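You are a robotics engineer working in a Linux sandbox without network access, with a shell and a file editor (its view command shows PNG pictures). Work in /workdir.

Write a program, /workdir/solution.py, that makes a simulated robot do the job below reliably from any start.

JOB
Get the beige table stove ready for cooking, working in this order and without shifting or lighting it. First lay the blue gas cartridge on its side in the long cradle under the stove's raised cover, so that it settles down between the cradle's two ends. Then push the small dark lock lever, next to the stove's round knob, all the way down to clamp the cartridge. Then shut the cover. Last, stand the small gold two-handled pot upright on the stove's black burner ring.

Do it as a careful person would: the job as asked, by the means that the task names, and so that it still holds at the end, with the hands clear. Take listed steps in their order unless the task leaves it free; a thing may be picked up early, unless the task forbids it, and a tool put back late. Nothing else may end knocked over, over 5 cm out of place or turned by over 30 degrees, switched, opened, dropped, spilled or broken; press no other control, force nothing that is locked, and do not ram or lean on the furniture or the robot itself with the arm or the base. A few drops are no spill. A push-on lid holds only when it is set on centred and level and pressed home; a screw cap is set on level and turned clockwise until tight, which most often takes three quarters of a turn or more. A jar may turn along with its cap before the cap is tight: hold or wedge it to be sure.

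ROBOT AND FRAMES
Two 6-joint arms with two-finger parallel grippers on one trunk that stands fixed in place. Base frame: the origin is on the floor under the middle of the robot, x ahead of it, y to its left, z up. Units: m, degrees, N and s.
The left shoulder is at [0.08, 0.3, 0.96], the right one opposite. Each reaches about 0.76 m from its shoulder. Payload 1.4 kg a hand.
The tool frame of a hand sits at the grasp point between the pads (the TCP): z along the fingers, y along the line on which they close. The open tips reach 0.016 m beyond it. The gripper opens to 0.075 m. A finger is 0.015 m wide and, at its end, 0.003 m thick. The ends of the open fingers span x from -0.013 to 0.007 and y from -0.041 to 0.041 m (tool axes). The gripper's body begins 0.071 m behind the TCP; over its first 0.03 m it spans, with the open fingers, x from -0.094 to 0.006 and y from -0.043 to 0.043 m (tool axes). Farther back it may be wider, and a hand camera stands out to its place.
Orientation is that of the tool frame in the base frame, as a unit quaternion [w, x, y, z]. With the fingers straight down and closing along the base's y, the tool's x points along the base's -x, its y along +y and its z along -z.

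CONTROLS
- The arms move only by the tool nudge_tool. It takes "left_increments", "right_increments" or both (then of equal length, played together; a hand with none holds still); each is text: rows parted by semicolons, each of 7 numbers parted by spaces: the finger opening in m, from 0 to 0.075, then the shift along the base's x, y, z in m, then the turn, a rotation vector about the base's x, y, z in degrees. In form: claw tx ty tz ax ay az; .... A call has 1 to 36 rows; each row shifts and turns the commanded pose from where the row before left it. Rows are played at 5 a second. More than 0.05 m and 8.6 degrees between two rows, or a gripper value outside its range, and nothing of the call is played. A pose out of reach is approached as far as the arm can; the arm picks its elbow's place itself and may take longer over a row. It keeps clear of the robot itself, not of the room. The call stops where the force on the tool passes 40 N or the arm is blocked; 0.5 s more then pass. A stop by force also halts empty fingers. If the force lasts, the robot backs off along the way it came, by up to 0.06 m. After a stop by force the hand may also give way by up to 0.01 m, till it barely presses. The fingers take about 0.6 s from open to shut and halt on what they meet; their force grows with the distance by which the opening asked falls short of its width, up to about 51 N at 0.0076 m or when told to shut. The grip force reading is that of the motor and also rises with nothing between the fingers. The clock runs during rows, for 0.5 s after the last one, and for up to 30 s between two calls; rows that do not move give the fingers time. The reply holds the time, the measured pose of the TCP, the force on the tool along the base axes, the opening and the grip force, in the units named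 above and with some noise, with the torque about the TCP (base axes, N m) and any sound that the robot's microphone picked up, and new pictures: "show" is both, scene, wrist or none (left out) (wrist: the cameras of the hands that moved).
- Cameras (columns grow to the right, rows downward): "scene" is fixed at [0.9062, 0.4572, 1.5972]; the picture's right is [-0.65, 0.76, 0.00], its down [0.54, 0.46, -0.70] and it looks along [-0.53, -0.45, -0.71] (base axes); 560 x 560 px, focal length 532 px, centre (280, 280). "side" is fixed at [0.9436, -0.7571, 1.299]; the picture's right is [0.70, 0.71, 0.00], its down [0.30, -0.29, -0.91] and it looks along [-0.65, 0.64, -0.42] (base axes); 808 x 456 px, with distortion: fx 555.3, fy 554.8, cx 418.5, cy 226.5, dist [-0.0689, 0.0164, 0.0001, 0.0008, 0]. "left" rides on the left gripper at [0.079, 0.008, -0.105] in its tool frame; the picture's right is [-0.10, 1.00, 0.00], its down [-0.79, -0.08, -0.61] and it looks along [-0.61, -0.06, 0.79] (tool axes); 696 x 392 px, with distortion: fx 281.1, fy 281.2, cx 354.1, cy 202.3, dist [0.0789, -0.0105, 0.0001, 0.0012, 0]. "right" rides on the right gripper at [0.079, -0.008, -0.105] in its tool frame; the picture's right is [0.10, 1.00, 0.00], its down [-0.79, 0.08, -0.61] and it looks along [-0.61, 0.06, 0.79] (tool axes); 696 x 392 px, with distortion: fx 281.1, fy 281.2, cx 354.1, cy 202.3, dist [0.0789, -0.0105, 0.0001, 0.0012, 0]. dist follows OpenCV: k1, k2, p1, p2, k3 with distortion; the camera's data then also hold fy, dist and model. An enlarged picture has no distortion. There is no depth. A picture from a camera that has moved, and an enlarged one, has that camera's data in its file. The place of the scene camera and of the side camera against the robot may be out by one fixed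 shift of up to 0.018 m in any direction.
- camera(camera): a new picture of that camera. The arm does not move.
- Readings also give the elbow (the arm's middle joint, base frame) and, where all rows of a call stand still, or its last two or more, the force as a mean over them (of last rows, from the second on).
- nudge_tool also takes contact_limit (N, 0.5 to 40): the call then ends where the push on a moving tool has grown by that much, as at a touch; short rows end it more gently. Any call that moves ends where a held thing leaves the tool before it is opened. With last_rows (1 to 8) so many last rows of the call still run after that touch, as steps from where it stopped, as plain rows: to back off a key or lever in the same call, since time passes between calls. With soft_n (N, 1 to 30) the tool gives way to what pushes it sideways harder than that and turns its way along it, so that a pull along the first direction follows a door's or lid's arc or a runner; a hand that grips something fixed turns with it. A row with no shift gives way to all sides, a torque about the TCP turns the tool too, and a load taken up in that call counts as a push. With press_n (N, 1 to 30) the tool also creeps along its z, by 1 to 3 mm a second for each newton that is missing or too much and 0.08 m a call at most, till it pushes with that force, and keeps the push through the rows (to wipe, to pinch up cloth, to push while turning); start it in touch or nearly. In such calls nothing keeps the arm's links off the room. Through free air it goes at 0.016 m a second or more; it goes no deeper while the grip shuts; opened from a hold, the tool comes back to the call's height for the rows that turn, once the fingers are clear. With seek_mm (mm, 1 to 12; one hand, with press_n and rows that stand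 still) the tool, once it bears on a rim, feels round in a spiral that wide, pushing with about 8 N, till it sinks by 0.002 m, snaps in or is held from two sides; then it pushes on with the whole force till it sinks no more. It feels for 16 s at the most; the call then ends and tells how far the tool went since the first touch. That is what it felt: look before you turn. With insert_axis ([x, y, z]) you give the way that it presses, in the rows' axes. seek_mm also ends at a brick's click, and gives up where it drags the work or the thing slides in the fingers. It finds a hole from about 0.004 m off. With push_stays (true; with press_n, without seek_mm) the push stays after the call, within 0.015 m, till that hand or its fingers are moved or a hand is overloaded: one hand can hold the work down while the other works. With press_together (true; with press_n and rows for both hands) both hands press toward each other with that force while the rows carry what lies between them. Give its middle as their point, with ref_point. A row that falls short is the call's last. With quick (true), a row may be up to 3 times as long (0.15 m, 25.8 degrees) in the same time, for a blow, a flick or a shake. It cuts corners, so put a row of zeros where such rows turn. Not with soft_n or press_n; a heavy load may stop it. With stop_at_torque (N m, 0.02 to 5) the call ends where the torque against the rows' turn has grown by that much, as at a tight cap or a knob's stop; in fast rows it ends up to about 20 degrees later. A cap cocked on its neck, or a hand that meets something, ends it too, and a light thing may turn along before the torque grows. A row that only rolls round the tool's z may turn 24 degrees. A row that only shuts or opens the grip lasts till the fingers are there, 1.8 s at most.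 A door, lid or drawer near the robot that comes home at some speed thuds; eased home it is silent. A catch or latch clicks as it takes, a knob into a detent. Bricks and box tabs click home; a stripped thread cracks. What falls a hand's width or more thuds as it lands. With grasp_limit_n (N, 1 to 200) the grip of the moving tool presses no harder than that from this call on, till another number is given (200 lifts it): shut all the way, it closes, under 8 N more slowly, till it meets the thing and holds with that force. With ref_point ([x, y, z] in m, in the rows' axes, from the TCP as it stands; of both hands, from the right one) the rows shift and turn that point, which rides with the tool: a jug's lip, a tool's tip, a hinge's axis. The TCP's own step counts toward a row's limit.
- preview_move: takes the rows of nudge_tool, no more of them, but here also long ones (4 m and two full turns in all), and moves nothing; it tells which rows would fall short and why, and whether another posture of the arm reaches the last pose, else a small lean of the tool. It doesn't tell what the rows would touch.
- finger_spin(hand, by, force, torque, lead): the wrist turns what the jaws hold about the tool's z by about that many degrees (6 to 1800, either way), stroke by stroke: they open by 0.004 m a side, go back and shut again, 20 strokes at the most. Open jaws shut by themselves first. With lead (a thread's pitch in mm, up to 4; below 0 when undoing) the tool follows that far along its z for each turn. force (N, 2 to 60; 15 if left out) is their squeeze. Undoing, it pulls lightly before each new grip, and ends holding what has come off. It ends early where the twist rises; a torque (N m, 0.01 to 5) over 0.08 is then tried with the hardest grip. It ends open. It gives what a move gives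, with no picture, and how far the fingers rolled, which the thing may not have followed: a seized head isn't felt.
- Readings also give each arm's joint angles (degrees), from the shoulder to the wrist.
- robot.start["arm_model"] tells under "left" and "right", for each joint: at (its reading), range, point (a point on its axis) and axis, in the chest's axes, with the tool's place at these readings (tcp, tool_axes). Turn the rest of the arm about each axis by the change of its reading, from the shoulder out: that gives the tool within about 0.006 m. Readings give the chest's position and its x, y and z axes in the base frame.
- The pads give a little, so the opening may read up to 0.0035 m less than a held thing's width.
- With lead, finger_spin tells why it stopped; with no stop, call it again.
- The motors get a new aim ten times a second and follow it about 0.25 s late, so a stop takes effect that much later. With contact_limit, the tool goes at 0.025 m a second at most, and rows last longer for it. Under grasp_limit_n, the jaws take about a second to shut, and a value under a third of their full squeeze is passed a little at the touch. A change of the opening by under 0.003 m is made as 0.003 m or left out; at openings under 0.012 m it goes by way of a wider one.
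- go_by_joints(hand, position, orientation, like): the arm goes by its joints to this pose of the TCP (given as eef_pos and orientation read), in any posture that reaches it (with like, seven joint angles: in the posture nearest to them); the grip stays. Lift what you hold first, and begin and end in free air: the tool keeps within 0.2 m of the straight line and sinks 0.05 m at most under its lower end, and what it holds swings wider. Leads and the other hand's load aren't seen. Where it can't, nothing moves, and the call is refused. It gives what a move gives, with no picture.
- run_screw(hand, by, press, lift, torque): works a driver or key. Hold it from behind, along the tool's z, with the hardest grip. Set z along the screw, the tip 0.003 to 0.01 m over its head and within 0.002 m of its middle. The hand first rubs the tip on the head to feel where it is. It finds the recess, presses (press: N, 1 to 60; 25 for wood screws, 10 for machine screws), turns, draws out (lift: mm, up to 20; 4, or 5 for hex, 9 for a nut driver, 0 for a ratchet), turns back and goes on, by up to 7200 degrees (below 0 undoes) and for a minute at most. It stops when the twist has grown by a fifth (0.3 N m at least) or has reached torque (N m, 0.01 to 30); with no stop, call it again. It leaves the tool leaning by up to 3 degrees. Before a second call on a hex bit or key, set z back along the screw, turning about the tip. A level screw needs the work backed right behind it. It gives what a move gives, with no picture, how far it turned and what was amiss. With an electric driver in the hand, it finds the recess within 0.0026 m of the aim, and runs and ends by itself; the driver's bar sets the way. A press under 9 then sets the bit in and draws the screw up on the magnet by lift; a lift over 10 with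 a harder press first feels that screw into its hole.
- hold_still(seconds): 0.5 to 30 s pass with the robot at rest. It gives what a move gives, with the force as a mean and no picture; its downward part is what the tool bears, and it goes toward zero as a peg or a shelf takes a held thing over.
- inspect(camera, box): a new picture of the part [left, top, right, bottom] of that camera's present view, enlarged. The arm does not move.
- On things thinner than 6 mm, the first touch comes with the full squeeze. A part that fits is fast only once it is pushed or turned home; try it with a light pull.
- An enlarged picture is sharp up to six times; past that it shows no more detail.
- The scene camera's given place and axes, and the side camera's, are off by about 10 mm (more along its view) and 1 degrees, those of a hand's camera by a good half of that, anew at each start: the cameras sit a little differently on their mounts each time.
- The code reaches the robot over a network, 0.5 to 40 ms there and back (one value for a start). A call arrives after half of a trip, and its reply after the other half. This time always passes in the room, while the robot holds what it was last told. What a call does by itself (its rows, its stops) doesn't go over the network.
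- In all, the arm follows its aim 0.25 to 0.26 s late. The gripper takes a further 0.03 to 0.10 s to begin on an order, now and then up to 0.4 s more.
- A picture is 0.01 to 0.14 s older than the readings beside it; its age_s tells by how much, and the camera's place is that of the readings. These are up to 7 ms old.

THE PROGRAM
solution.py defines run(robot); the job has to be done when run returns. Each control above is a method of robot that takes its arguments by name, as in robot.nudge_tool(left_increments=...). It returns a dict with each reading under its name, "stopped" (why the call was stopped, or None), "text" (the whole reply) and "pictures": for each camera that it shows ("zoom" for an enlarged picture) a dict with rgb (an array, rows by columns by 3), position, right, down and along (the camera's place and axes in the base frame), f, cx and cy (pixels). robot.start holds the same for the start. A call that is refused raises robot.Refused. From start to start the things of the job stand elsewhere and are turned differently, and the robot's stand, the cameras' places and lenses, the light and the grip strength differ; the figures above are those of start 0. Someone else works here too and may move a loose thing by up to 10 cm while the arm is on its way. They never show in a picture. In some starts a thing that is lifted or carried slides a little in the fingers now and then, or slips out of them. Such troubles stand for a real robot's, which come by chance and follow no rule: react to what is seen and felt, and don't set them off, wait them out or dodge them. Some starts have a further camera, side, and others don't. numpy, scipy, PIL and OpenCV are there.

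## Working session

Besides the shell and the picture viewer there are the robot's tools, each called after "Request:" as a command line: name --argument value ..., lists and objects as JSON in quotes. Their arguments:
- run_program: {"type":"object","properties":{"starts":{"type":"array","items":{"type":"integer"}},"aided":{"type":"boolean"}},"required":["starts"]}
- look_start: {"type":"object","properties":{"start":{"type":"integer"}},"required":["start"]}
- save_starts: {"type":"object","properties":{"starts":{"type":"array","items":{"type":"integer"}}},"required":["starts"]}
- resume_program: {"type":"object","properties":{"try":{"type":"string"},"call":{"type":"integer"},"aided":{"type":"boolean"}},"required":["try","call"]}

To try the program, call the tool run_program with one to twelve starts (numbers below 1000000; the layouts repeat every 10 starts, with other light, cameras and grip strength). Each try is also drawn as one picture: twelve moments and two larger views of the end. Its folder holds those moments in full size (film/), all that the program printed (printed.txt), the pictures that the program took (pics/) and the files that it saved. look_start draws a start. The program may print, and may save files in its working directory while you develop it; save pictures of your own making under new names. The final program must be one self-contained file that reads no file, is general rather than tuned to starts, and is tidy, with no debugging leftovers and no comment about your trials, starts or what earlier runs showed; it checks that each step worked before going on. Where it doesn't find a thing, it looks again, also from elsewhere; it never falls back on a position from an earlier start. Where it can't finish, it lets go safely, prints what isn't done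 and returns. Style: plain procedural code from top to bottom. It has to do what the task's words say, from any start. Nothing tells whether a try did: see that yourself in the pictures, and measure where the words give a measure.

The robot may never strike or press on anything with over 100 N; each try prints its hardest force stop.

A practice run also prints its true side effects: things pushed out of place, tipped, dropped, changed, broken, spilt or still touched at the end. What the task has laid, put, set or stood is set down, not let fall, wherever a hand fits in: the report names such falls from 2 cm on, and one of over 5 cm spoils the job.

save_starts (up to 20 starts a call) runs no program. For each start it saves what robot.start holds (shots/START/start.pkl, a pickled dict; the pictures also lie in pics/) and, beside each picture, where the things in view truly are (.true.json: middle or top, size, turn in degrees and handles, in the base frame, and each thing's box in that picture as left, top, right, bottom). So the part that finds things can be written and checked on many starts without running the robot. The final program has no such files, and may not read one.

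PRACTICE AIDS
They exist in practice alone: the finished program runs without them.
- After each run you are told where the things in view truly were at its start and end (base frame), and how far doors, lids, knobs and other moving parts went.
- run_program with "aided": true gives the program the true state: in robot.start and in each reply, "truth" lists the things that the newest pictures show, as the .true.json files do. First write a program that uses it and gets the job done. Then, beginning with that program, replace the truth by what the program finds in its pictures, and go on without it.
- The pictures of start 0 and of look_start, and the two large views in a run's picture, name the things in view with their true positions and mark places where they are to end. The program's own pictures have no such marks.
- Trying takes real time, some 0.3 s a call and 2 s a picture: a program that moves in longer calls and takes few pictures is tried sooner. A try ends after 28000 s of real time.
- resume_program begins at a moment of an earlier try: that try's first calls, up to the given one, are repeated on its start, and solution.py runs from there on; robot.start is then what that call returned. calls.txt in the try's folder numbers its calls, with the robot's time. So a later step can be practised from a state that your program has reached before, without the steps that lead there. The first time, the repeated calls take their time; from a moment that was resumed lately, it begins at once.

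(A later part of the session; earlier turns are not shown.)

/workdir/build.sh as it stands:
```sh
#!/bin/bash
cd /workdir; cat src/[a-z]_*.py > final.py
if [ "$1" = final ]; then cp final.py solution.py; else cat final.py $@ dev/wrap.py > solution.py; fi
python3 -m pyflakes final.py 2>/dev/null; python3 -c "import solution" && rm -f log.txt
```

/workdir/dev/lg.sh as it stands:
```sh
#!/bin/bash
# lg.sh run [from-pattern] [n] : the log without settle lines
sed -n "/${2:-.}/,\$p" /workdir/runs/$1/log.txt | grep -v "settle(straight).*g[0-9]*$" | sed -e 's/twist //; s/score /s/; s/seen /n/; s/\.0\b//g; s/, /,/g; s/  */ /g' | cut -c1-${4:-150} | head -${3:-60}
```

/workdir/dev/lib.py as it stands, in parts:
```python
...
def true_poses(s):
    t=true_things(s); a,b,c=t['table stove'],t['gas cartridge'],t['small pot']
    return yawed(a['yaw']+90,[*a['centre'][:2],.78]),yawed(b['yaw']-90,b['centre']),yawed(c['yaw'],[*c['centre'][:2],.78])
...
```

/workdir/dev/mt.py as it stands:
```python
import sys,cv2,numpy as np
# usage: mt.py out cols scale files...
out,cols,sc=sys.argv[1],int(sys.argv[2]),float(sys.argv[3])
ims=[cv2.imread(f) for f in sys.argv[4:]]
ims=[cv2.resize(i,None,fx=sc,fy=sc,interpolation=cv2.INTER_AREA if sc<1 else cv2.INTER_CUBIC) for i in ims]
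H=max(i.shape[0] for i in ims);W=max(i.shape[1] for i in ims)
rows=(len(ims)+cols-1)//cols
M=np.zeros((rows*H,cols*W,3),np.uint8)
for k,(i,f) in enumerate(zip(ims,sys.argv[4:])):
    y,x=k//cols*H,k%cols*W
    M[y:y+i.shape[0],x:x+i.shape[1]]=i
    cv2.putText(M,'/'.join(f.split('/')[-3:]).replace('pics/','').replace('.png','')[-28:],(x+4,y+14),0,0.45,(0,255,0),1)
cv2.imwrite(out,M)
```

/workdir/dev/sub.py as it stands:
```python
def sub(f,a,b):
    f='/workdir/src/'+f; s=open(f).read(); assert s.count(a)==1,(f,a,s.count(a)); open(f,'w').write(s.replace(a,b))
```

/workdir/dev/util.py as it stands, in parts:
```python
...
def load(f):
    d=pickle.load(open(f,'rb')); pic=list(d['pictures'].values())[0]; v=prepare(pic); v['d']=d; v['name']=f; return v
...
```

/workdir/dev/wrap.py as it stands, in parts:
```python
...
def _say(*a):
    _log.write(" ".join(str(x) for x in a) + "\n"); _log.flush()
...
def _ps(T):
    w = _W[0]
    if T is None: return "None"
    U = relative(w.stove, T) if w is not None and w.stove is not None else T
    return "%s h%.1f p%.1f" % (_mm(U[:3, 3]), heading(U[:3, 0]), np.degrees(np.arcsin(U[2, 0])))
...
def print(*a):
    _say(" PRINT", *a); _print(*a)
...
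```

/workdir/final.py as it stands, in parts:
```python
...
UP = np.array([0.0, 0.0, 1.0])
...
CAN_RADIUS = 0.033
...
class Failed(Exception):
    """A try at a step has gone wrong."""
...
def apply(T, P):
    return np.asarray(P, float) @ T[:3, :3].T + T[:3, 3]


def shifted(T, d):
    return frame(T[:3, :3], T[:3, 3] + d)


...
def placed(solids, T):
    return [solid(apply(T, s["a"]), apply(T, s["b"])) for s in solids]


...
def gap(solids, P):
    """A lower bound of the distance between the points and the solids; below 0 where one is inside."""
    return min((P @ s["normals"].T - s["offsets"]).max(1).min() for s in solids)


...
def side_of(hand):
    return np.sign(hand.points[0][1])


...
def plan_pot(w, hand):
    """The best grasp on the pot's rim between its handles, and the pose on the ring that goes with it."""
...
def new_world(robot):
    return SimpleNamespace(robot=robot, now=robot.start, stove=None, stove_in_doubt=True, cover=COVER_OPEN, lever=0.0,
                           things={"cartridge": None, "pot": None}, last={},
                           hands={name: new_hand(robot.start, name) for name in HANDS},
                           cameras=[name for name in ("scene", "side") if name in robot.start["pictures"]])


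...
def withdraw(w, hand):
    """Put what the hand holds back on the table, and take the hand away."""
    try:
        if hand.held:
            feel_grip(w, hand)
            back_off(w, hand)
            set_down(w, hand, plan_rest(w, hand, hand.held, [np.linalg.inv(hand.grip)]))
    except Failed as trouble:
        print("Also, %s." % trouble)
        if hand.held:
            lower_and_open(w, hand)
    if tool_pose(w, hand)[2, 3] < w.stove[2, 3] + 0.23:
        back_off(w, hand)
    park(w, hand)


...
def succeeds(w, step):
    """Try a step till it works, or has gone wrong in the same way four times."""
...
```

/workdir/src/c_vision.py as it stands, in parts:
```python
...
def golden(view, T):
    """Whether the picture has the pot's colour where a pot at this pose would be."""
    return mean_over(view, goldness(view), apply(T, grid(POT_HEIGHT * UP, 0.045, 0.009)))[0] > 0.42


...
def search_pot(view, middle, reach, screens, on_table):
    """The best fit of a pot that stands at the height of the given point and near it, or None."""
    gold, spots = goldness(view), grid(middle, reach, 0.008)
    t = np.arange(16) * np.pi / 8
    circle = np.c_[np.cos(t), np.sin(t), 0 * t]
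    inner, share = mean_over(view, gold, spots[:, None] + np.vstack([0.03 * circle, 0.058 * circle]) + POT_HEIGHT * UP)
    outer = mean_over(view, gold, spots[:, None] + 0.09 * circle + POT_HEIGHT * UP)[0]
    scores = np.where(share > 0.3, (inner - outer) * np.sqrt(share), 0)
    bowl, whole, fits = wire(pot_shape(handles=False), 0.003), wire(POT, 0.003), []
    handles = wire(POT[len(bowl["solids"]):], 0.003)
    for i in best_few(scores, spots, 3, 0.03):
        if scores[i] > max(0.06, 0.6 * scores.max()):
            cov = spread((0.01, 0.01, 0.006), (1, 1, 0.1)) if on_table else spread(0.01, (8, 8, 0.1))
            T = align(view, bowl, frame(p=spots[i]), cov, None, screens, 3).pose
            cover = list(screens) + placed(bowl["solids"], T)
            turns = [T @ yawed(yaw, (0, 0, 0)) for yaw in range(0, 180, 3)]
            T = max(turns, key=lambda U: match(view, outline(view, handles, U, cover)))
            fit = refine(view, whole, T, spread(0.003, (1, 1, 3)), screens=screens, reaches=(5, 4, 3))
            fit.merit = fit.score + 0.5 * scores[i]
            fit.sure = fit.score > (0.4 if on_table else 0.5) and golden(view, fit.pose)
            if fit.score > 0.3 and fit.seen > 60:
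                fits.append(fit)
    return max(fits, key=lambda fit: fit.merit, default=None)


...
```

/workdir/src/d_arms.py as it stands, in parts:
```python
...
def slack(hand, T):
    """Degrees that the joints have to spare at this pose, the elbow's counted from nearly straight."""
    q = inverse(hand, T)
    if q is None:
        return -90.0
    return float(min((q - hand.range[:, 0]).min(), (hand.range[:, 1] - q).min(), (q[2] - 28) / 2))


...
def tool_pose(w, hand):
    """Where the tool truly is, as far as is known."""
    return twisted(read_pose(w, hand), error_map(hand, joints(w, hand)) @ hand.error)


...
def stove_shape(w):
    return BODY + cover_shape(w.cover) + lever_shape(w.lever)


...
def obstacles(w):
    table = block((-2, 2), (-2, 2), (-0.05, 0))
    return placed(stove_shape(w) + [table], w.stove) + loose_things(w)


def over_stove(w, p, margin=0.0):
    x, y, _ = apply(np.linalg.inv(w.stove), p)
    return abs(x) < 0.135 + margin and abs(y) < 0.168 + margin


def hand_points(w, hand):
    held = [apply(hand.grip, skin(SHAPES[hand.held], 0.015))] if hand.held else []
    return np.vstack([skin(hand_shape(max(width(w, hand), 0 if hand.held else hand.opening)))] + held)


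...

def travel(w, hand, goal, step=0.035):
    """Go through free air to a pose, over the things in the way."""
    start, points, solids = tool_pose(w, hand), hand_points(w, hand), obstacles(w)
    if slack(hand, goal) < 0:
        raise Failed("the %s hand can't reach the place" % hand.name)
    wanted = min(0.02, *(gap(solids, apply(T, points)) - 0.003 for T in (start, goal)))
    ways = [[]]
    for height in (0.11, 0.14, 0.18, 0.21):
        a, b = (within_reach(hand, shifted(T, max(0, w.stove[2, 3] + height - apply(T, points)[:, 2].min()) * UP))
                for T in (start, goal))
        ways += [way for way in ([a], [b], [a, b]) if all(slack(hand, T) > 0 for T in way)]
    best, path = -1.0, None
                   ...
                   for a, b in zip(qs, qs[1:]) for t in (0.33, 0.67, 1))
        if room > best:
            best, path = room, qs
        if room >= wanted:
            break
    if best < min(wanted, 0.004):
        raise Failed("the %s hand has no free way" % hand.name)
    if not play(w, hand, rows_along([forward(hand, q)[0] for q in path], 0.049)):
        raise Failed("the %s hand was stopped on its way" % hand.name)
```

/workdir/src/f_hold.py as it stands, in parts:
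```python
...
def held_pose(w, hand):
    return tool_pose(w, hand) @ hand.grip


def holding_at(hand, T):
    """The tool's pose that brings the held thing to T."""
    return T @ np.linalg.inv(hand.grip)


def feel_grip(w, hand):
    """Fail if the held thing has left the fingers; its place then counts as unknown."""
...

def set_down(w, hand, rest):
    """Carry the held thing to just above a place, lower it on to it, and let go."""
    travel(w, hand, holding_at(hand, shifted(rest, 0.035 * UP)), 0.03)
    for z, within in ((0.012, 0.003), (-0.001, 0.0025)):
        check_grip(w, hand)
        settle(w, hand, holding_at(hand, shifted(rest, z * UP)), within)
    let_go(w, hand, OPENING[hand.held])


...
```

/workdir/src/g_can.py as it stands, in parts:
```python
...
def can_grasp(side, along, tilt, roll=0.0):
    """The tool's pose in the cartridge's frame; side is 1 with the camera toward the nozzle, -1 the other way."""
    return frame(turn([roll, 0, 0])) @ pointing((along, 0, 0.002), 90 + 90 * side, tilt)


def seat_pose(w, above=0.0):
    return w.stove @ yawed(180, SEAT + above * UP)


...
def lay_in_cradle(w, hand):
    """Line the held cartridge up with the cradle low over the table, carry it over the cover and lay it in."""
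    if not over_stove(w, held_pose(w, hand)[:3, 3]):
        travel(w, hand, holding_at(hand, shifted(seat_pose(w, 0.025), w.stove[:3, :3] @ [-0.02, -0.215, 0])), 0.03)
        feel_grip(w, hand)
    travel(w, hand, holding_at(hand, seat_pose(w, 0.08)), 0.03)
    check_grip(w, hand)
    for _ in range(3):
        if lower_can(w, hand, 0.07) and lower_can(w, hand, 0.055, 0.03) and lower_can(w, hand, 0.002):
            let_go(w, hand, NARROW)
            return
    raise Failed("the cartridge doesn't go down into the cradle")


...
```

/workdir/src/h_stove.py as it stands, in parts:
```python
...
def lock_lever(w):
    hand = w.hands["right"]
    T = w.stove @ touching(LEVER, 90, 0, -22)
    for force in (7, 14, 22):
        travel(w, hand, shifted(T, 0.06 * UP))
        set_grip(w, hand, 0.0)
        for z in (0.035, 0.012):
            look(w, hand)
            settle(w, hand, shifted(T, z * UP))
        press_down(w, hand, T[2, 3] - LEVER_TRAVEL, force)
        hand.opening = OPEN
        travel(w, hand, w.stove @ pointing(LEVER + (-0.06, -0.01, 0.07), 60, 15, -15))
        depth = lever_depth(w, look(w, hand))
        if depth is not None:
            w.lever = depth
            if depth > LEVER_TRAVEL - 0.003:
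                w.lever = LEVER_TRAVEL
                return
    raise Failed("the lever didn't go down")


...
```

```bash
cd /workdir && dev/lg.sh 017_start42 "stove" 42 150; rm -f v.png; python3 dev/mt.py v.png 3 0.7 $(ls runs/017_start42/d*search.jpg | head -3) $(ls runs/017_start42/d*check_grip.jpg | head -2) $(ls runs/017_start42/d*lies_in_cradle.jpg | head -1)
```

```text
 = stove [ 0.4417 -0.0154 0.7977] 0.7
 t16.6 l park(travel) n5 d[-106.3,64,34.1] -> [-140.4,378.4,204] h-165.8 p-1.3 F[0,-1.7,-0.2] w0.0750 g0
 t18 l calibrate(set_grip) n3 d[0,0,0] -> [-140.7,378.4,204.2] h-165.8 p-1.3 F[3.4,0.8,1] w0.0401 g0
 #1 calibrate s0.65 n111 odd 0.9 [-4.5,-2,1.3] [0.1,0.1,-0] -> 
 t20.7 l calibrate(set_grip) n3 d[0,0,0] -> [-140.9,378.5,204.2] h-165.8 p-1.3 F[3.7,0,1.7] w0.0750 g0
 #2 calibrate s0.63 n111 odd 1 [-4.6,-1.9,1.3] [0.1,0.1,-0.1] -> 
 = calibrate True
 t23.4 l park(travel) n4 d[-29.3,-24.9,56.2] -> [-173.7,357.1,262.3] h-169.9 p-19.8 F[1.1,0.3,2] w0.0750 g0
 t25.8 r park(travel) n8 d[3.9,213.3,30.4] -> [-152.1,-349.4,203.7] h164.4 p-0.6 F[2.1,-1.3,0.3] w0.0750 g0
 t27.1 r calibrate(set_grip) n3 d[0,0,0] -> [-153.3,-349,202.8] h164.4 p-0.4 F[1.9,-0.8,0.6] w0.0401 g0
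 #3 calibrate s0.68 n109 odd 0.7 [0.2,1.3,-3.8] [0.1,-0,-0] -> 
 t30 r calibrate(set_grip) n3 d[0,0,0] -> [-153.4,-349,202.8] h164.4 p-0.4 F[2.2,-0.7,1] w0.0750 g0
 #4 calibrate s0.67 n109 odd 0.8 [0.3,1.2,-4.6] [0.1,-0,-0.1] -> 
 = calibrate True
 t32.9 r park(travel) n4 d[-25.4,29.5,57.5] -> [-177.8,-317.6,263.6] h169.1 p-19.6 F[3.6,-0.4,4.4] w0.0750 g0
 t33.8 r park(travel) n1 d[-0.5,-1.5,-3.3] -> [-179.3,-317.4,260.4] h169.1 p-19.7 F[1.4,-0.2,2.2] w0.0750 g0
 #5 room_view s0.69 n1447 odd 1.4 [12.3,0.9,-8.5] [-0.1,0.9,-0] -> 
 #6 search s0.71 merit 1.18 sure 1 n239 [28.7,-332.3,29.9] h34.8 p0.7
 t40.8 r inspect_table(travel) n2 d[29.1,-2.3,9.6] -> [-154.1,-319.4,267.5] h170.3 p-21.9 F[-3.1,0.3,-4] w0.0750 g0
 #7 look s0.64 n807 odd 2.6 [30,18.6,-17.1] [-0.1,-1.6,-1.4] -> 
 #8 search s0.69 merit 1.16 sure 1 n246 [25.1,-332.7,36.5] h35.2 p-0.2
 = between_walls False
 = plan_can_grasp None
 = plan_can_grasp [-1 0 38 0]
 t51.9 r take(travel) n10 d[211,7.2,-179.1] -> [32.3,-334.2,110.9] h-144.3 p-38.7 F[-0.8,0.3,1.3] w0.0750 g0
 #9 look s0.60 n176 odd 0.7 [1,-1.4,0.8] [-0.3,0.4,0.5] -> 
 #10 follow s0.27 n122 odd 1.5 [-3.4,4.9,0.4] [-0.1,0.2,0] -> [25.3,-327.8,33.4] h35.2 p-0.2
 band -1
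 = follow False
 PRINT Trouble: the cartridge has moved.
 t54.6 l park(travel) n1 d[3.4,-2.7,-1.2] -> [-171.8,354.3,261.8] h-170.7 p-20 F[-2.4,1.9,-2.1] w0.0750 g0
 t56.4 r back_off(straight) n6 d[-0.1,0.2,40] -> [29.9,-332.4,137.7] h-145.8 p-38.3 F[0.2,0.9,-2.1] w0.0750 g0
 t57.8 r back_off(straight) n4 d[1,0.2,47.3] -> [31,-332.1,186.2] h-144.9 p-39.2 F[5.6,-1,0.3] w0.0750 g0
 t60.1 r park(travel) n8 d[-207.9,11.7,73.3] -> [-174.3,-318.6,266.1] h170.3 p-21.4 F[3.3,-1.1,3.2] w0.0750 g0
 t61 r inspect_table(travel) n1 d[22.3,-0.8,4.1] -> [-157.6,-319.5,269.2] h170.4 p-21.3 F[-2.9,0.9,-4.2] w0.0750 g0
 #11 look s0.68 n731 odd 1 [-2.1,3.4,-0] [0.1,-0.5,-1] -> 
 #12 search s0.73 merit 1.20 sure 1 n243 [13.9,-385.3,27.7] h72.6 p0.2
 = between_walls False
 = plan_can_grasp [ 1 0 15 0]
 t71.3 r take(travel) n14 d[165.8,-61.6,-165.7] -> [10.5,-381.1,109.1] h72.9 p-14.8 F[-8.9,1.3,-2] w0.0750 g0
 #13 look s0.00 n0 odd 0 [0,0,0] [0,0,0] -> 
 #14 follow s0.75 n157 odd 1.2 [-2.9,-5,2] [0.6,-0.2,0.3] -> [6.1,-389,35] h72.9 p0.6
```

View /workdir/v.png

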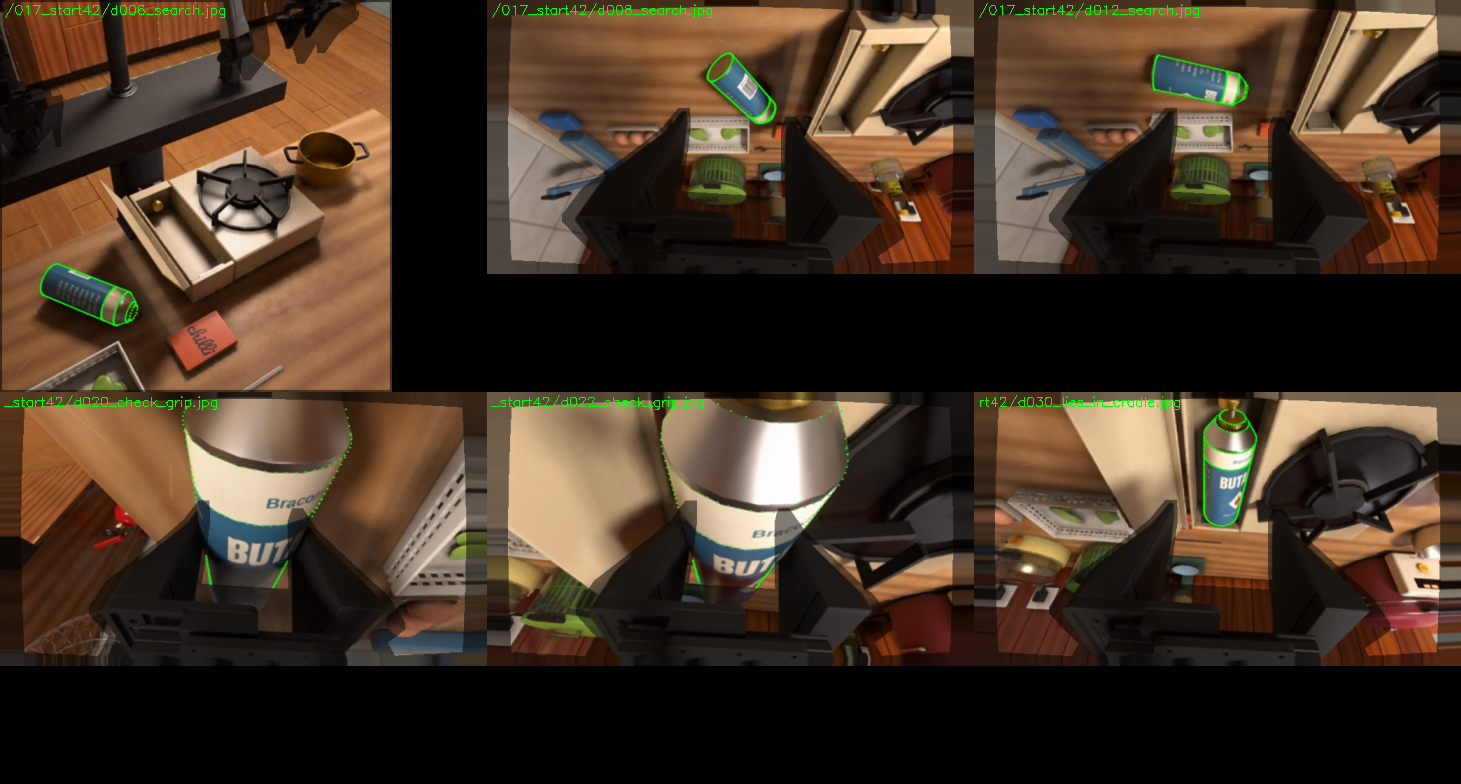

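```bash
cd /workdir && for s in 40 41 44 45; do echo == $s; grep -E "press_down|lever_depth" runs/017_start$s/log.txt | sed -e 's/lock_lever(press_down)//; s/\.0\b//g; s/, /,/g; s/  */ /g; s/h-[0-9.]* p[-0-9.]* //; s/ w0.*//' | cut -c1-90; done; grep -h "search score" runs/01[137]*/log.txt | awk '{print $4,$6,$8}' | sort | tr '\n' ';'
```

```text
== 40
 t169.8 r n8 d[0,0,-28.4] -> [-154.2,-84.7,57.4] F[-0.6,0.8,3.7]
 t170.9 r n3 d[0,0,-10.4] -> [-154.3,-84.5,48.3] F[-1.2,-0.3,6.1]
 t171.8 r n2 d[0,0,-6] -> [-154.2,-84.4,47.7] F[-1.5,0,8.1]
 t173.3 r n5 d[0,0,44.8] -> [-156.4,-87.7,72.6] F[0.1,0.1,-2.1]
 = lever_depth 0.024
 t190.1 r n8 d[0,0,-28.5] -> [-152.9,-84.9,53] F[1.3,1.7,1.9]
 t191 r n2 d[0,0,-7.4] -> [-152.8,-85.1,48.8] F[-0.9,-0.1,2.7]
 t191.9 r n2 d[0,0,-6] -> [-152.9,-84.9,48.3] F[-1.8,-0.7,6.7]
 t192.9 r n2 d[0,0,-6] -> [-153,-85.1,43.8] F[-3.2,1,8]
 t193.8 r n2 d[0,0,-6] -> [-152.9,-85,43.4] F[-4,-0.5,11.2]
 t194.7 r n2 d[0,0,-6] -> [-152.8,-84.9,42.9] F[-4.7,0.4,15]
 t196.4 r n6 d[0,0,59.9] -> [-154.9,-89.3,72.2] F[-1.6,0,-3.2]
 = lever_depth 0.028
== 41
 t118.1 r n8 d[0,0,-28.7] -> [-152.5,-86.6,58.7] F[-2.6,0.9,5]
 t119.2 r n3 d[0,0,-11.4] -> [-153.6,-85.5,48.6] F[-0.6,-1.3,6.5]
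 t120.2 r n2 d[0,0,-6] -> [-153.1,-86.1,47.6] F[-3.8,-1.2,8.6]
 t121.7 r n5 d[0,0,46.1] -> [-153.9,-88.5,72.9] F[-0.2,0.8,-2.5]
 = lever_depth 0.025
 t139.3 r n8 d[0,0,-28.5] -> [-153.4,-85.6,53.3] F[-0.2,-0.3,1.9]
 t140.2 r n2 d[0,0,-7.6] -> [-154.1,-85.7,48] F[-0.6,0.3,4.1]
 t141.2 r n2 d[0,0,-6] -> [-153.8,-86.1,44.2] F[-1.8,0.7,5.9]
 t142.1 r n2 d[0,0,-6] -> [-153.7,-86.2,43.9] F[-1,0.9,9]
 t143 r n2 d[0,0,-6] -> [-154,-86,43.5] F[-3.8,-0.4,11.6]
 t144 r n2 d[0,0,-6] -> [-154.1,-85.9,43] F[-5.6,0.5,16.8]
 t145.9 r n7 d[0,0,60.1] -> [-154.8,-90.9,72.9] F[-0.2,-0.8,-1.7]
 = lever_depth 0.028
== 44
 t173.9 r n7 d[0,0,-27.7] -> [-153.7,-85.9,59.2] F[-0.9,1.1,4.6]
 t175 r n3 d[0,0,-11.7] -> [-153.8,-85.7,49.2] F[-1.6,0.8,5.2]
 t175.9 r n2 d[0,0,-6] -> [-153.9,-85.5,47.1] F[-1.9,0.6,7.8]
 t176.9 r n2 d[0,0,-6] -> [-153.9,-85.4,42.9] F[-3,0,6.1]
 t177.8 r n2 d[0,0,-6] -> [-154,-85.4,42.4] F[-3.9,0,11.5]
 t179.5 r n6 d[0,0,57.4] -> [-155.6,-89.9,70.5] F[-1,-0.5,-2]
 = lever_depth 0.028
== 45
 t156.9 r n8 d[0,0,-28.2] -> [-152.7,-84.5,58.7] F[-0.9,-1.1,3.7]
 t158 r n3 d[0,0,-11.4] -> [-152.9,-84.4,48.6] F[-1.3,0,5.6]
 t158.9 r n2 d[0,0,-6] -> [-152.7,-84.3,47] F[-1.8,-0.7,7.8]
 t159.8 r n2 d[0,0,-6] -> [-152.6,-84.5,44.1] F[-3.5,0,10.1]
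 t160.7 r n2 d[0,0,-6] -> [-152.7,-84.3,43.7] F[-3.9,-0.6,14]
 t162.4 r n6 d[0,0,57.5] -> [-155.2,-89.5,71.9] F[0.2,-0.2,-2.6]
 = lever_depth 0.029
0.33 0.38 0;0.34 0.38 0;0.34 0.38 0;0.34 0.38 0;0.34 0.38 0;0.34 0.38 0;0.34 0.49 0;0.35 0.49 0;0.35 0.50 0;0.36 0.39 0;0.36 0.41 0;0.37 0.41 0;0.37 0.41 0;0.37 0.41 0;0.37 0.41 0;0.37 0.41 0;0.37 0.41 0;0.37 0.41 0;0.37 0.52 0;0.38 0.42 0;0.38 0.42 0;0.38 0.42 0;0.38 0.42 0;0.38 0.43 0;0.38 0.44 0;0.39 0.42 0;0.39 0.43 0;0.39 0.43 0;0.39 0.44 0;0.39 0.44 0;0.39 0.46 0;0.40 0.45 0;0.40 0.48 0;0.41 0.45 0;0.41 0.48 0;0.41 0.48 0;0.41 0.48 0;0.42 0.45 0;0.42 0.46 1;0.42 0.48 0;0.42 0.49 0;0.42 0.50 0;0.42 0.51 0;0.43 0.49 0;0.45 0.49 0;0.45 0.52 0;0.47 0.56 0;0.49 0.56 1;0.50 0.59 1;0.55 0.65 1;0.58 0.71 1;0.58 0.79 1;0.59 0.82 1;0.60 0.75 1;0.60 0.76 1;0.60 0.78 1;0.60 0.78 1;0.60 0.78 1;0.60 0.80 1;0.60 0.80 1;0.60 0.82 1;0.60 1.07 1;0.61 0.72 1;0.61 0.79 1;0.61 0.82 1;0.61 0.82 1;0.61 0.82 1;0.61 0.83 1;0.61 1.08 1;0.62 0.75 1;0.62 0.78 1;0.62 0.78 1;0.62 0.82 1;0.62 0.82 1;0.62 0.83 1;0.62 0.83 1;0.62 1.09 1;0.63 0.74 1;0.63 0.78 1;0.63 0.79 1;0.63 0.82 1;0.63 0.85 1;0.63 0.85 1;0.63 1.08 1;0.63 1.10 1;0.64 0.75 1;0.64 0.80 1;0.64 0.84 1;0.64 0.84 1;0.64 0.84 1;0.64 0.84 1;0.64 1.11 1;0.65 0.75 1;0.65 0.79 1;0.65 0.79 1;0.65 1.08 1;0.65 1.08 1;0.65 1.08 1;0.65 1.09 1;0.65 1.12 1;0.66 0.77 1;0.66 0.86 1;0.66 1.12 1;0.66 1.13 1;0.66 1.13 1;0.66 1.13 1;0.67 1.14 1;0.68 1.13 1;0.68 1.15 1;0.68 1.15 1;0.68 1.15 1;0.69 1.16 1;0.69 1.16 1;0.69 1.16 1;0.69 1.16 1;0.70 1.13 1;0.71 1.18 1;0.71 1.18 1;0.71 1.18 1;0.72 1.12 1;0.72 1.18 1;0.72 1.19 1;0.72 1.19 1;0.72 1.19 1;0.73 1.20 1;0.73 1.20 1;0.73 1.20 1;0.73 1.20 1;0.73 1.20 1;0.74 1.21 1;0.74 1.21 1;0.75 1.02 0;0.76 1.23 1;0.76 1.23 1;0.78 1.05 0;0.78 1.05 0;
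```

```bash
cd /workdir && grep -B1 -E "search score 0.(4[6-9]|5[0-8])|search score 0.7[5-8] merit 1.0" runs/01[137]*/log.txt | grep -v "^--" | sed -e 's/runs\///; s/log.txt//; s/twist.*//; s/  */ /g' | paste - - | cut -c1-170
```

```text
011_start22/- #92 search score 0.42 merit 0.50 sure 0 seen 503 [166.1, -264.8, 87.1] h86.7 p2.2	011_start22/: #93 search score 0.49 merit 0.56 sure 1 seen 300 [318.0, -26
011_start27/- #5 room_view score 0.72 seen 1415 odd 0.5 	011_start27/: #6 search score 0.75 merit 1.02 sure 0 seen 95 [-3.3, -297.6, 27.8] h33.8 p0.2
011_start28/- #5 room_view score 0.72 seen 1457 odd 0.8 	011_start28/: #6 search score 0.78 merit 1.05 sure 0 seen 90 [16.9, -344.4, 35.3] h94.4 p0.1
011_start29/- #36 room_view score 0.66 seen 1275 odd 1.2 	011_start29/: #37 search score 0.55 merit 0.65 sure 1 seen 543 [-50.4, 319.1, 9.7] h37.6 p-0.6
013_start28/- #5 room_view score 0.72 seen 1457 odd 0.8 	013_start28/: #6 search score 0.78 merit 1.05 sure 0 seen 89 [17.1, -342.8, 35.8] h94.5 p0.1
017_start44/- #53 room_view score 0.62 seen 1210 odd 1.5 	017_start44/: #54 search score 0.58 merit 0.71 sure 1 seen 540 [-8.4, 369.0, -4.8] h176.8 p-0.2
017_start47/- #59 look score 0.58 seen 696 odd 2.7 	017_start47/: #60 search score 0.58 merit 0.79 sure 1 seen 523 [-79.0, 359.6, -10.7] h90.5 p0.0
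017_start48/- #135 search score 0.40 merit 0.48 sure 0 seen 498 [164.8, -242.1, 85.7] h90.3 p3.7	017_start48/: #136 search score 0.47 merit 0.56 sure 0 seen 406 [322.3, -
017_start48/- #163 search score 0.41 merit 0.48 sure 0 seen 499 [166.3, -260.1, 83.0] h90.1 p3.5	017_start48/: #164 search score 0.50 merit 0.59 sure 1 seen 350 [322.9, -
```

```bash
cd /workdir && dev/lg.sh 017_start49 "held thing left" 44 130
```

```text
 t71.8 r take_can(straight) n7 d[-4.3,-45.1,44] -> [-35.8,-346.7,79] h134 p-0.3 F[3.2,-1.7,1.2] w0.0418 g0 STOP stopped in row 7 (
 t72.9 r feel_grip(set_grip) n3 d[0,0,0] -> [-35.7,-346.5,79] h134 p-0.3 F[0.6,1,-0.1] w0.0000 g40
 PRINT Trouble: the cartridge slipped out of the fingers.
 t73.8 l park(travel) n1 d[-0.2,0.9,-0.9] -> [-208,352.1,260.8] h-169.1 p-20.1 F[0.2,-0.4,0.7] w0.0751 g0
 t75.3 r back_off(straight) n5 d[-9.6,-9.5,37.5] -> [-47.6,-354.4,110] h133.9 p0.5 F[5.6,-0.2,-1.7] w0.0000 g40
 t76.5 r back_off(straight) n3 d[-6.5,-10.2,39.3] -> [-53.1,-366.1,149] h134.1 p-0.5 F[2.9,-0.8,-0.8] w0.0000 g41
 t78.6 r park(travel) n7 d[-144.7,45.2,109.4] -> [-194.1,-321.8,268.3] h170.3 p-21 F[0.5,-0.9,2.7] w0.0000 g40
 t79.5 r inspect_table(travel) n1 d[9.8,-3,2.2] -> [-189.5,-324.1,267.9] h170.9 p-15.5 F[-3.2,-1.2,-4.5] w0.0747 g0
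 #15 look s0.59 n712 odd 0.9 [1.6,4.5,-0.8] [-0.7,-0.2,-0.4] -> 
 #16 search s0.64 merit 1.11 sure 1 n185 [68.7,-242.2,29.3] h136.1 p0.1
 = between_walls False
 = plan_can_grasp None
 = plan_can_grasp None
 t101.8 r roll_out(travel) n11 d[225.2,35.1,-140.6] -> [37.2,-290.6,133.5] h142.4 p-19.7 F[-3.3,2.6,2.3] w0.0747 g0
 #17 look s0.53 n134 odd 1 [2.5,-4,-0.9] [0.9,-0,0.1] -> 
 #18 follow s0.70 n87 odd 0.7 [1.8,1.9,0.8] [0.2,0.2,0.5] -> [66.4,-241.2,33.8] h136.5 p0.2
 band 0
 = follow True
 t105.1 r roll_out(set_grip) n3 d[0,0,0] -> [35.1,-286.3,133.8] h142.5 p-20 F[0.5,0,1] w0.0000 g40
 t112.7 r roll_out(straight) n15 d[-56.3,-55,36.5] -> [21.1,-298.9,90.7] h142.5 p-17.2 F[-3.2,2.5,-1.2] w0.0000 g40
 t116.4 r inspect_table(travel) n11 d[-149.1,-23.7,179] -> [-126.8,-326.7,273.6] h172.4 p-22 F[1.8,0.1,0.1] w0.0751 g0
 #19 look s0.60 n528 odd 0.7 [2.6,0.7,-1.2] [-0.1,0.3,0.7] -> 
 #20 search s0.63 merit 1.10 sure 1 n236 [48.5,-258.9,38] h137 p0.3
 = between_walls False
 = plan_can_grasp None
 = plan_can_grasp [ 1. -0.055 0. -27. ]
 t138.1 r take(travel) n9 d[199.2,6.1,-175.9] -> [67.4,-317.5,103.6] h137.6 p-0.9 F[-8.1,2.6,-1.4] w0.0751 g0
 #21 look s0.63 n41 odd 0.3 [0.3,0.7,1.7] [-0.1,-0.1,-0] -> 
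 #22 follow s0.66 n84 odd 1.3 [-5.3,3.4,2.1] [-0.4,-0.4,-0.5] -> [47.7,-254.5,35.1] h136.4 p-0.6
 band 0
 = follow True
 #23 look s0.60 n32 odd 1.2 [-2.3,1.1,1.4] [0.1,-0.1,0.2] -> 
 #24 follow s0.68 n86 odd 0.7 [-0.9,3.4,0.6] [-0.1,-0.1,0.2] -> [46.8,-251.1,35.7] h136.6 p-0.1
 band 0
 = follow True
 #25 look s0.60 n31 odd 0.9 [-1.8,2,0.6] [0.1,-0.1,0.1] -> 
 #26 follow s0.68 n63 odd 0.7 [3,-2.8,-0.9] [0.2,0.2,0.1] -> [49.9,-253.9,34.9] h136.7 p0.2
 band 0
 = follow True
 t153.7 r take(set_grip) n3 d[0,0,0] -> [89,-292.4,35] h136.6 p-0.2 F[0.8,0.2,1.5] w0.0655 g52
 = take True
 t156.2 r take_can(straight) n10 d[-5.9,-89.1,43.4] -> [77,-386,57.2] h136.9 p0.5 F[-4.7,2.5,-5] w0.0655 g52
 #27 look s0.00 n0 odd 0 [0,0,0] [0,0,0] -> 
 #28 check_grip s0.66 n56 odd 0.3 [-0.9,0.7,-0.1] [0.2,0.2,0.1] -> [36.1,-347.8,57.2] h137 p1
```

```bash
cd /workdir && cp -r src src_bak3 && python3 - <<'E'
exec(open('dev/sub.py').read())
sub('h_stove.py','for force in (7, 14, 22):','for force in (11, 17, 24):')
sub('c_vision.py','fit.sure = fit.score > (0.4 if on_table else 0.5) and golden(view, fit.pose)','fit.sure = fit.score > 0.45 and fit.merit > 0.63 and golden(view, fit.pose)')
sub('d_arms.py','''        raise Failed("the %s hand was stopped on its way" % hand.name)''','''        if hand.held:
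            feel_grip(w, hand)
        raise Failed("the %s hand was stopped on its way" % hand.name)''')
sub('d_arms.py','''def travel(w, hand, goal, step=0.035):
    """Go through free air to a pose, over the things in the way."""
    start, points, solids = tool_pose(w, hand), hand_points(w, hand), obstacles(w)
''','''def travel(w, hand, goal):
    """Go through free air to a pose, over the things in the way."""
    start, points, solids = tool_pose(w, hand), hand_points(w, hand), obstacles(w)
    step = 0.022 if hand.held else 0.035
''')
sub('f_hold.py','''def set_down(w, hand, rest):
    """Carry the held thing to just above a place, lower it on to it, and let go."""
    travel(w, hand, holding_at(hand, shifted(rest, 0.035 * UP)), 0.03)
''','''def carry_over(w, hand, goal):
    """Carry the held thing low over the table to the stove's side, turning it on the way, and from there to a pose
    over the stove. That keeps it from the table's edge for as long as it is high."""
    x, y, z = apply(np.linalg.inv(w.stove), goal[:3, 3])
    low = 0.03 + (CAN_RADIUS if hand.held == "cartridge" else 0)
    points, solids = hand_points(w, hand), placed(stove_shape(w), w.stove)
    for out in np.arange(0.26, 0.42, 0.01) if not over_stove(w, held_pose(w, hand)[:3, 3]) else ():
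        T = holding_at(hand, shifted(goal, w.stove[:3, :3] @ [-x, side_of(hand) * out - y, low - z]))
        if gap(solids, apply(T, points)) > 0.03 and slack(hand, T) > 3:
            travel(w, hand, T)
            feel_grip(w, hand)
            break
    travel(w, hand, holding_at(hand, goal))


def set_down(w, hand, rest):
    """Carry the held thing to just above a place, lower it on to it, and let go."""
    above = shifted(rest, 0.03 * UP)
    if over_stove(w, rest[:3, 3]):
        carry_over(w, hand, above)
    else:
        travel(w, hand, holding_at(hand, above))
''')
sub('g_can.py','''    """Line the held cartridge up with the cradle low over the table, carry it over the cover and lay it in."""
    if not over_stove(w, held_pose(w, hand)[:3, 3]):
        travel(w, hand, holding_at(hand, shifted(seat_pose(w, 0.025), w.stove[:3, :3] @ [-0.02, -0.215, 0])), 0.03)
        feel_grip(w, hand)
    travel(w, hand, holding_at(hand, seat_pose(w, 0.08)), 0.03)
''','''    carry_over(w, hand, seat_pose(w, 0.08))
''')
E
cat > dev/t10.py <<'E'
exec(open('/workdir/dev/lib.py').read())
for s in range(10):
    st=pickle.load(open('shots/%d/start.pkl'%s,'rb'))
    w=new_world(SimpleNamespace(start=st)); w.stove,can,pot=true_poses(s); w.things={'cartridge':can,'pot':pot}
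    out=[]
    for name,hn in (('cartridge','right'),('pot','left')):
        hand=w.hands[hn]
        if name=='pot':
            w.cover=0; g,goal=plan_pot(w,hand); goal=shifted(goal,0.03*UP); wd=0.004
        else:
            g=can_grasp(1,0,20); goal=seat_pose(w,0.08); wd=0.066
        hand.held,hand.grip=name,np.linalg.inv(g); w.now={hn+'_gripper_width':wd}
        x, y, z = apply(np.linalg.inv(w.stove), goal[:3, 3])
        low = 0.03 + (CAN_RADIUS if hand.held == "cartridge" else 0)
        points, solids = hand_points(w, hand), placed(stove_shape(w), w.stove)
        for o in np.arange(0.26, 0.42, 0.01):
            T = holding_at(hand, shifted(goal, w.stove[:3, :3] @ [-x, side_of(hand) * o - y, low - z]))
            if gap(solids, apply(T, points)) > 0.03 and slack(hand, T) > 3: break
        out.append((round(o,2),round(slack(hand,T)),np.round(apply(np.linalg.inv(w.stove),w.things[name][:3,3])[:2]*1000).tolist()))
        hand.held=None
    print(s,out)
E
python3 dev/t10.py
```

```text
0 [(np.float64(0.33), 28, [19.0, -338.0]), (np.float64(0.27), 35, [-57.0, 361.0])]
1 [(np.float64(0.33), 44, [30.0, -299.0]), (np.float64(0.27), 37, [-26.0, 337.0])]
2 [(np.float64(0.33), 36, [28.0, -332.0]), (np.float64(0.27), 43, [-23.0, 318.0])]
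3 [(np.float64(0.33), 28, [3.0, -277.0]), (np.float64(0.27), 35, [-33.0, 440.0])]
4 [(np.float64(0.33), 28, [37.0, -275.0]), (np.float64(0.27), 34, [-6.0, 365.0])]
5 [(np.float64(0.33), 28, [-19.0, -292.0]), (np.float64(0.27), 35, [-63.0, 347.0])]
6 [(np.float64(0.33), 36, [20.0, -266.0]), (np.float64(0.27), 43, [-32.0, 445.0])]
7 [(np.float64(0.33), 36, [-1.0, -292.0]), (np.float64(0.31), 42, [-88.0, 357.0])]
8 [(np.float64(0.33), 36, [13.0, -347.0]), (np.float64(0.27), 43, [-78.0, 484.0])]
9 [(np.float64(0.33), 36, [-38.0, -303.0]), (np.float64(0.27), 43, [-57.0, 329.0])]
```

```bash
cd /workdir && sed -i 's/if gap(solids, apply(T, points)) > 0.03 and slack/if gap(solids, apply(T, points)) > 0.04 and slack/' src/f_hold.py && cat > dev/drop.py <<'E'

# ---- forced drop (development only)
_DROP = dict(name="NAME", done=False)
_play0 = play
def play(w, hand, rows, **o):
    import sys
    f = sys._getframe(1)
    names = []
    while f: names.append(f.f_code.co_name); f = f.f_back
    if hand.held == _DROP["name"] and not _DROP["done"] and "carry_over" in names and "travel" in names and np.sum(rows, 0)[2] > 0.04:
        _DROP["done"] = True
        seed = int(np.asarray(w.robot.start["pictures"]["scene"]["rgb"]).sum())
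        k = int(np.random.default_rng(seed).uniform(*RANGE) * len(rows))
        _play0(w, hand, rows[:k])
        _say(" PRINT forced drop at row", k, "of", len(rows), _ps(held_pose(w, hand)))
        hand.opening = 0.075 if hand.held == "cartridge" else 0.02
        _play0(w, hand, list(rows[k:k + 2]) + [np.zeros(6)] * 2)
        hand.opening = 0.0
        _play0(w, hand, np.zeros((3, 6)))
        return False
    return _play0(w, hand, rows, **o)
def run(robot):
    w = new_world(robot)
    succeeds(w, get_ready)
    print(succeeds(w, load_cartridge if _DROP["name"] == "cartridge" else place_pot))
E
sed 's/NAME/pot/; s/\*RANGE/0.35, 0.9/' dev/drop.py > dev/drop_pot.py; sed 's/NAME/cartridge/; s/\*RANGE/0.4, 0.95/' dev/drop.py > dev/drop_can.py; ./build.sh dev/drop_pot.py
```

```text
(no output)
```

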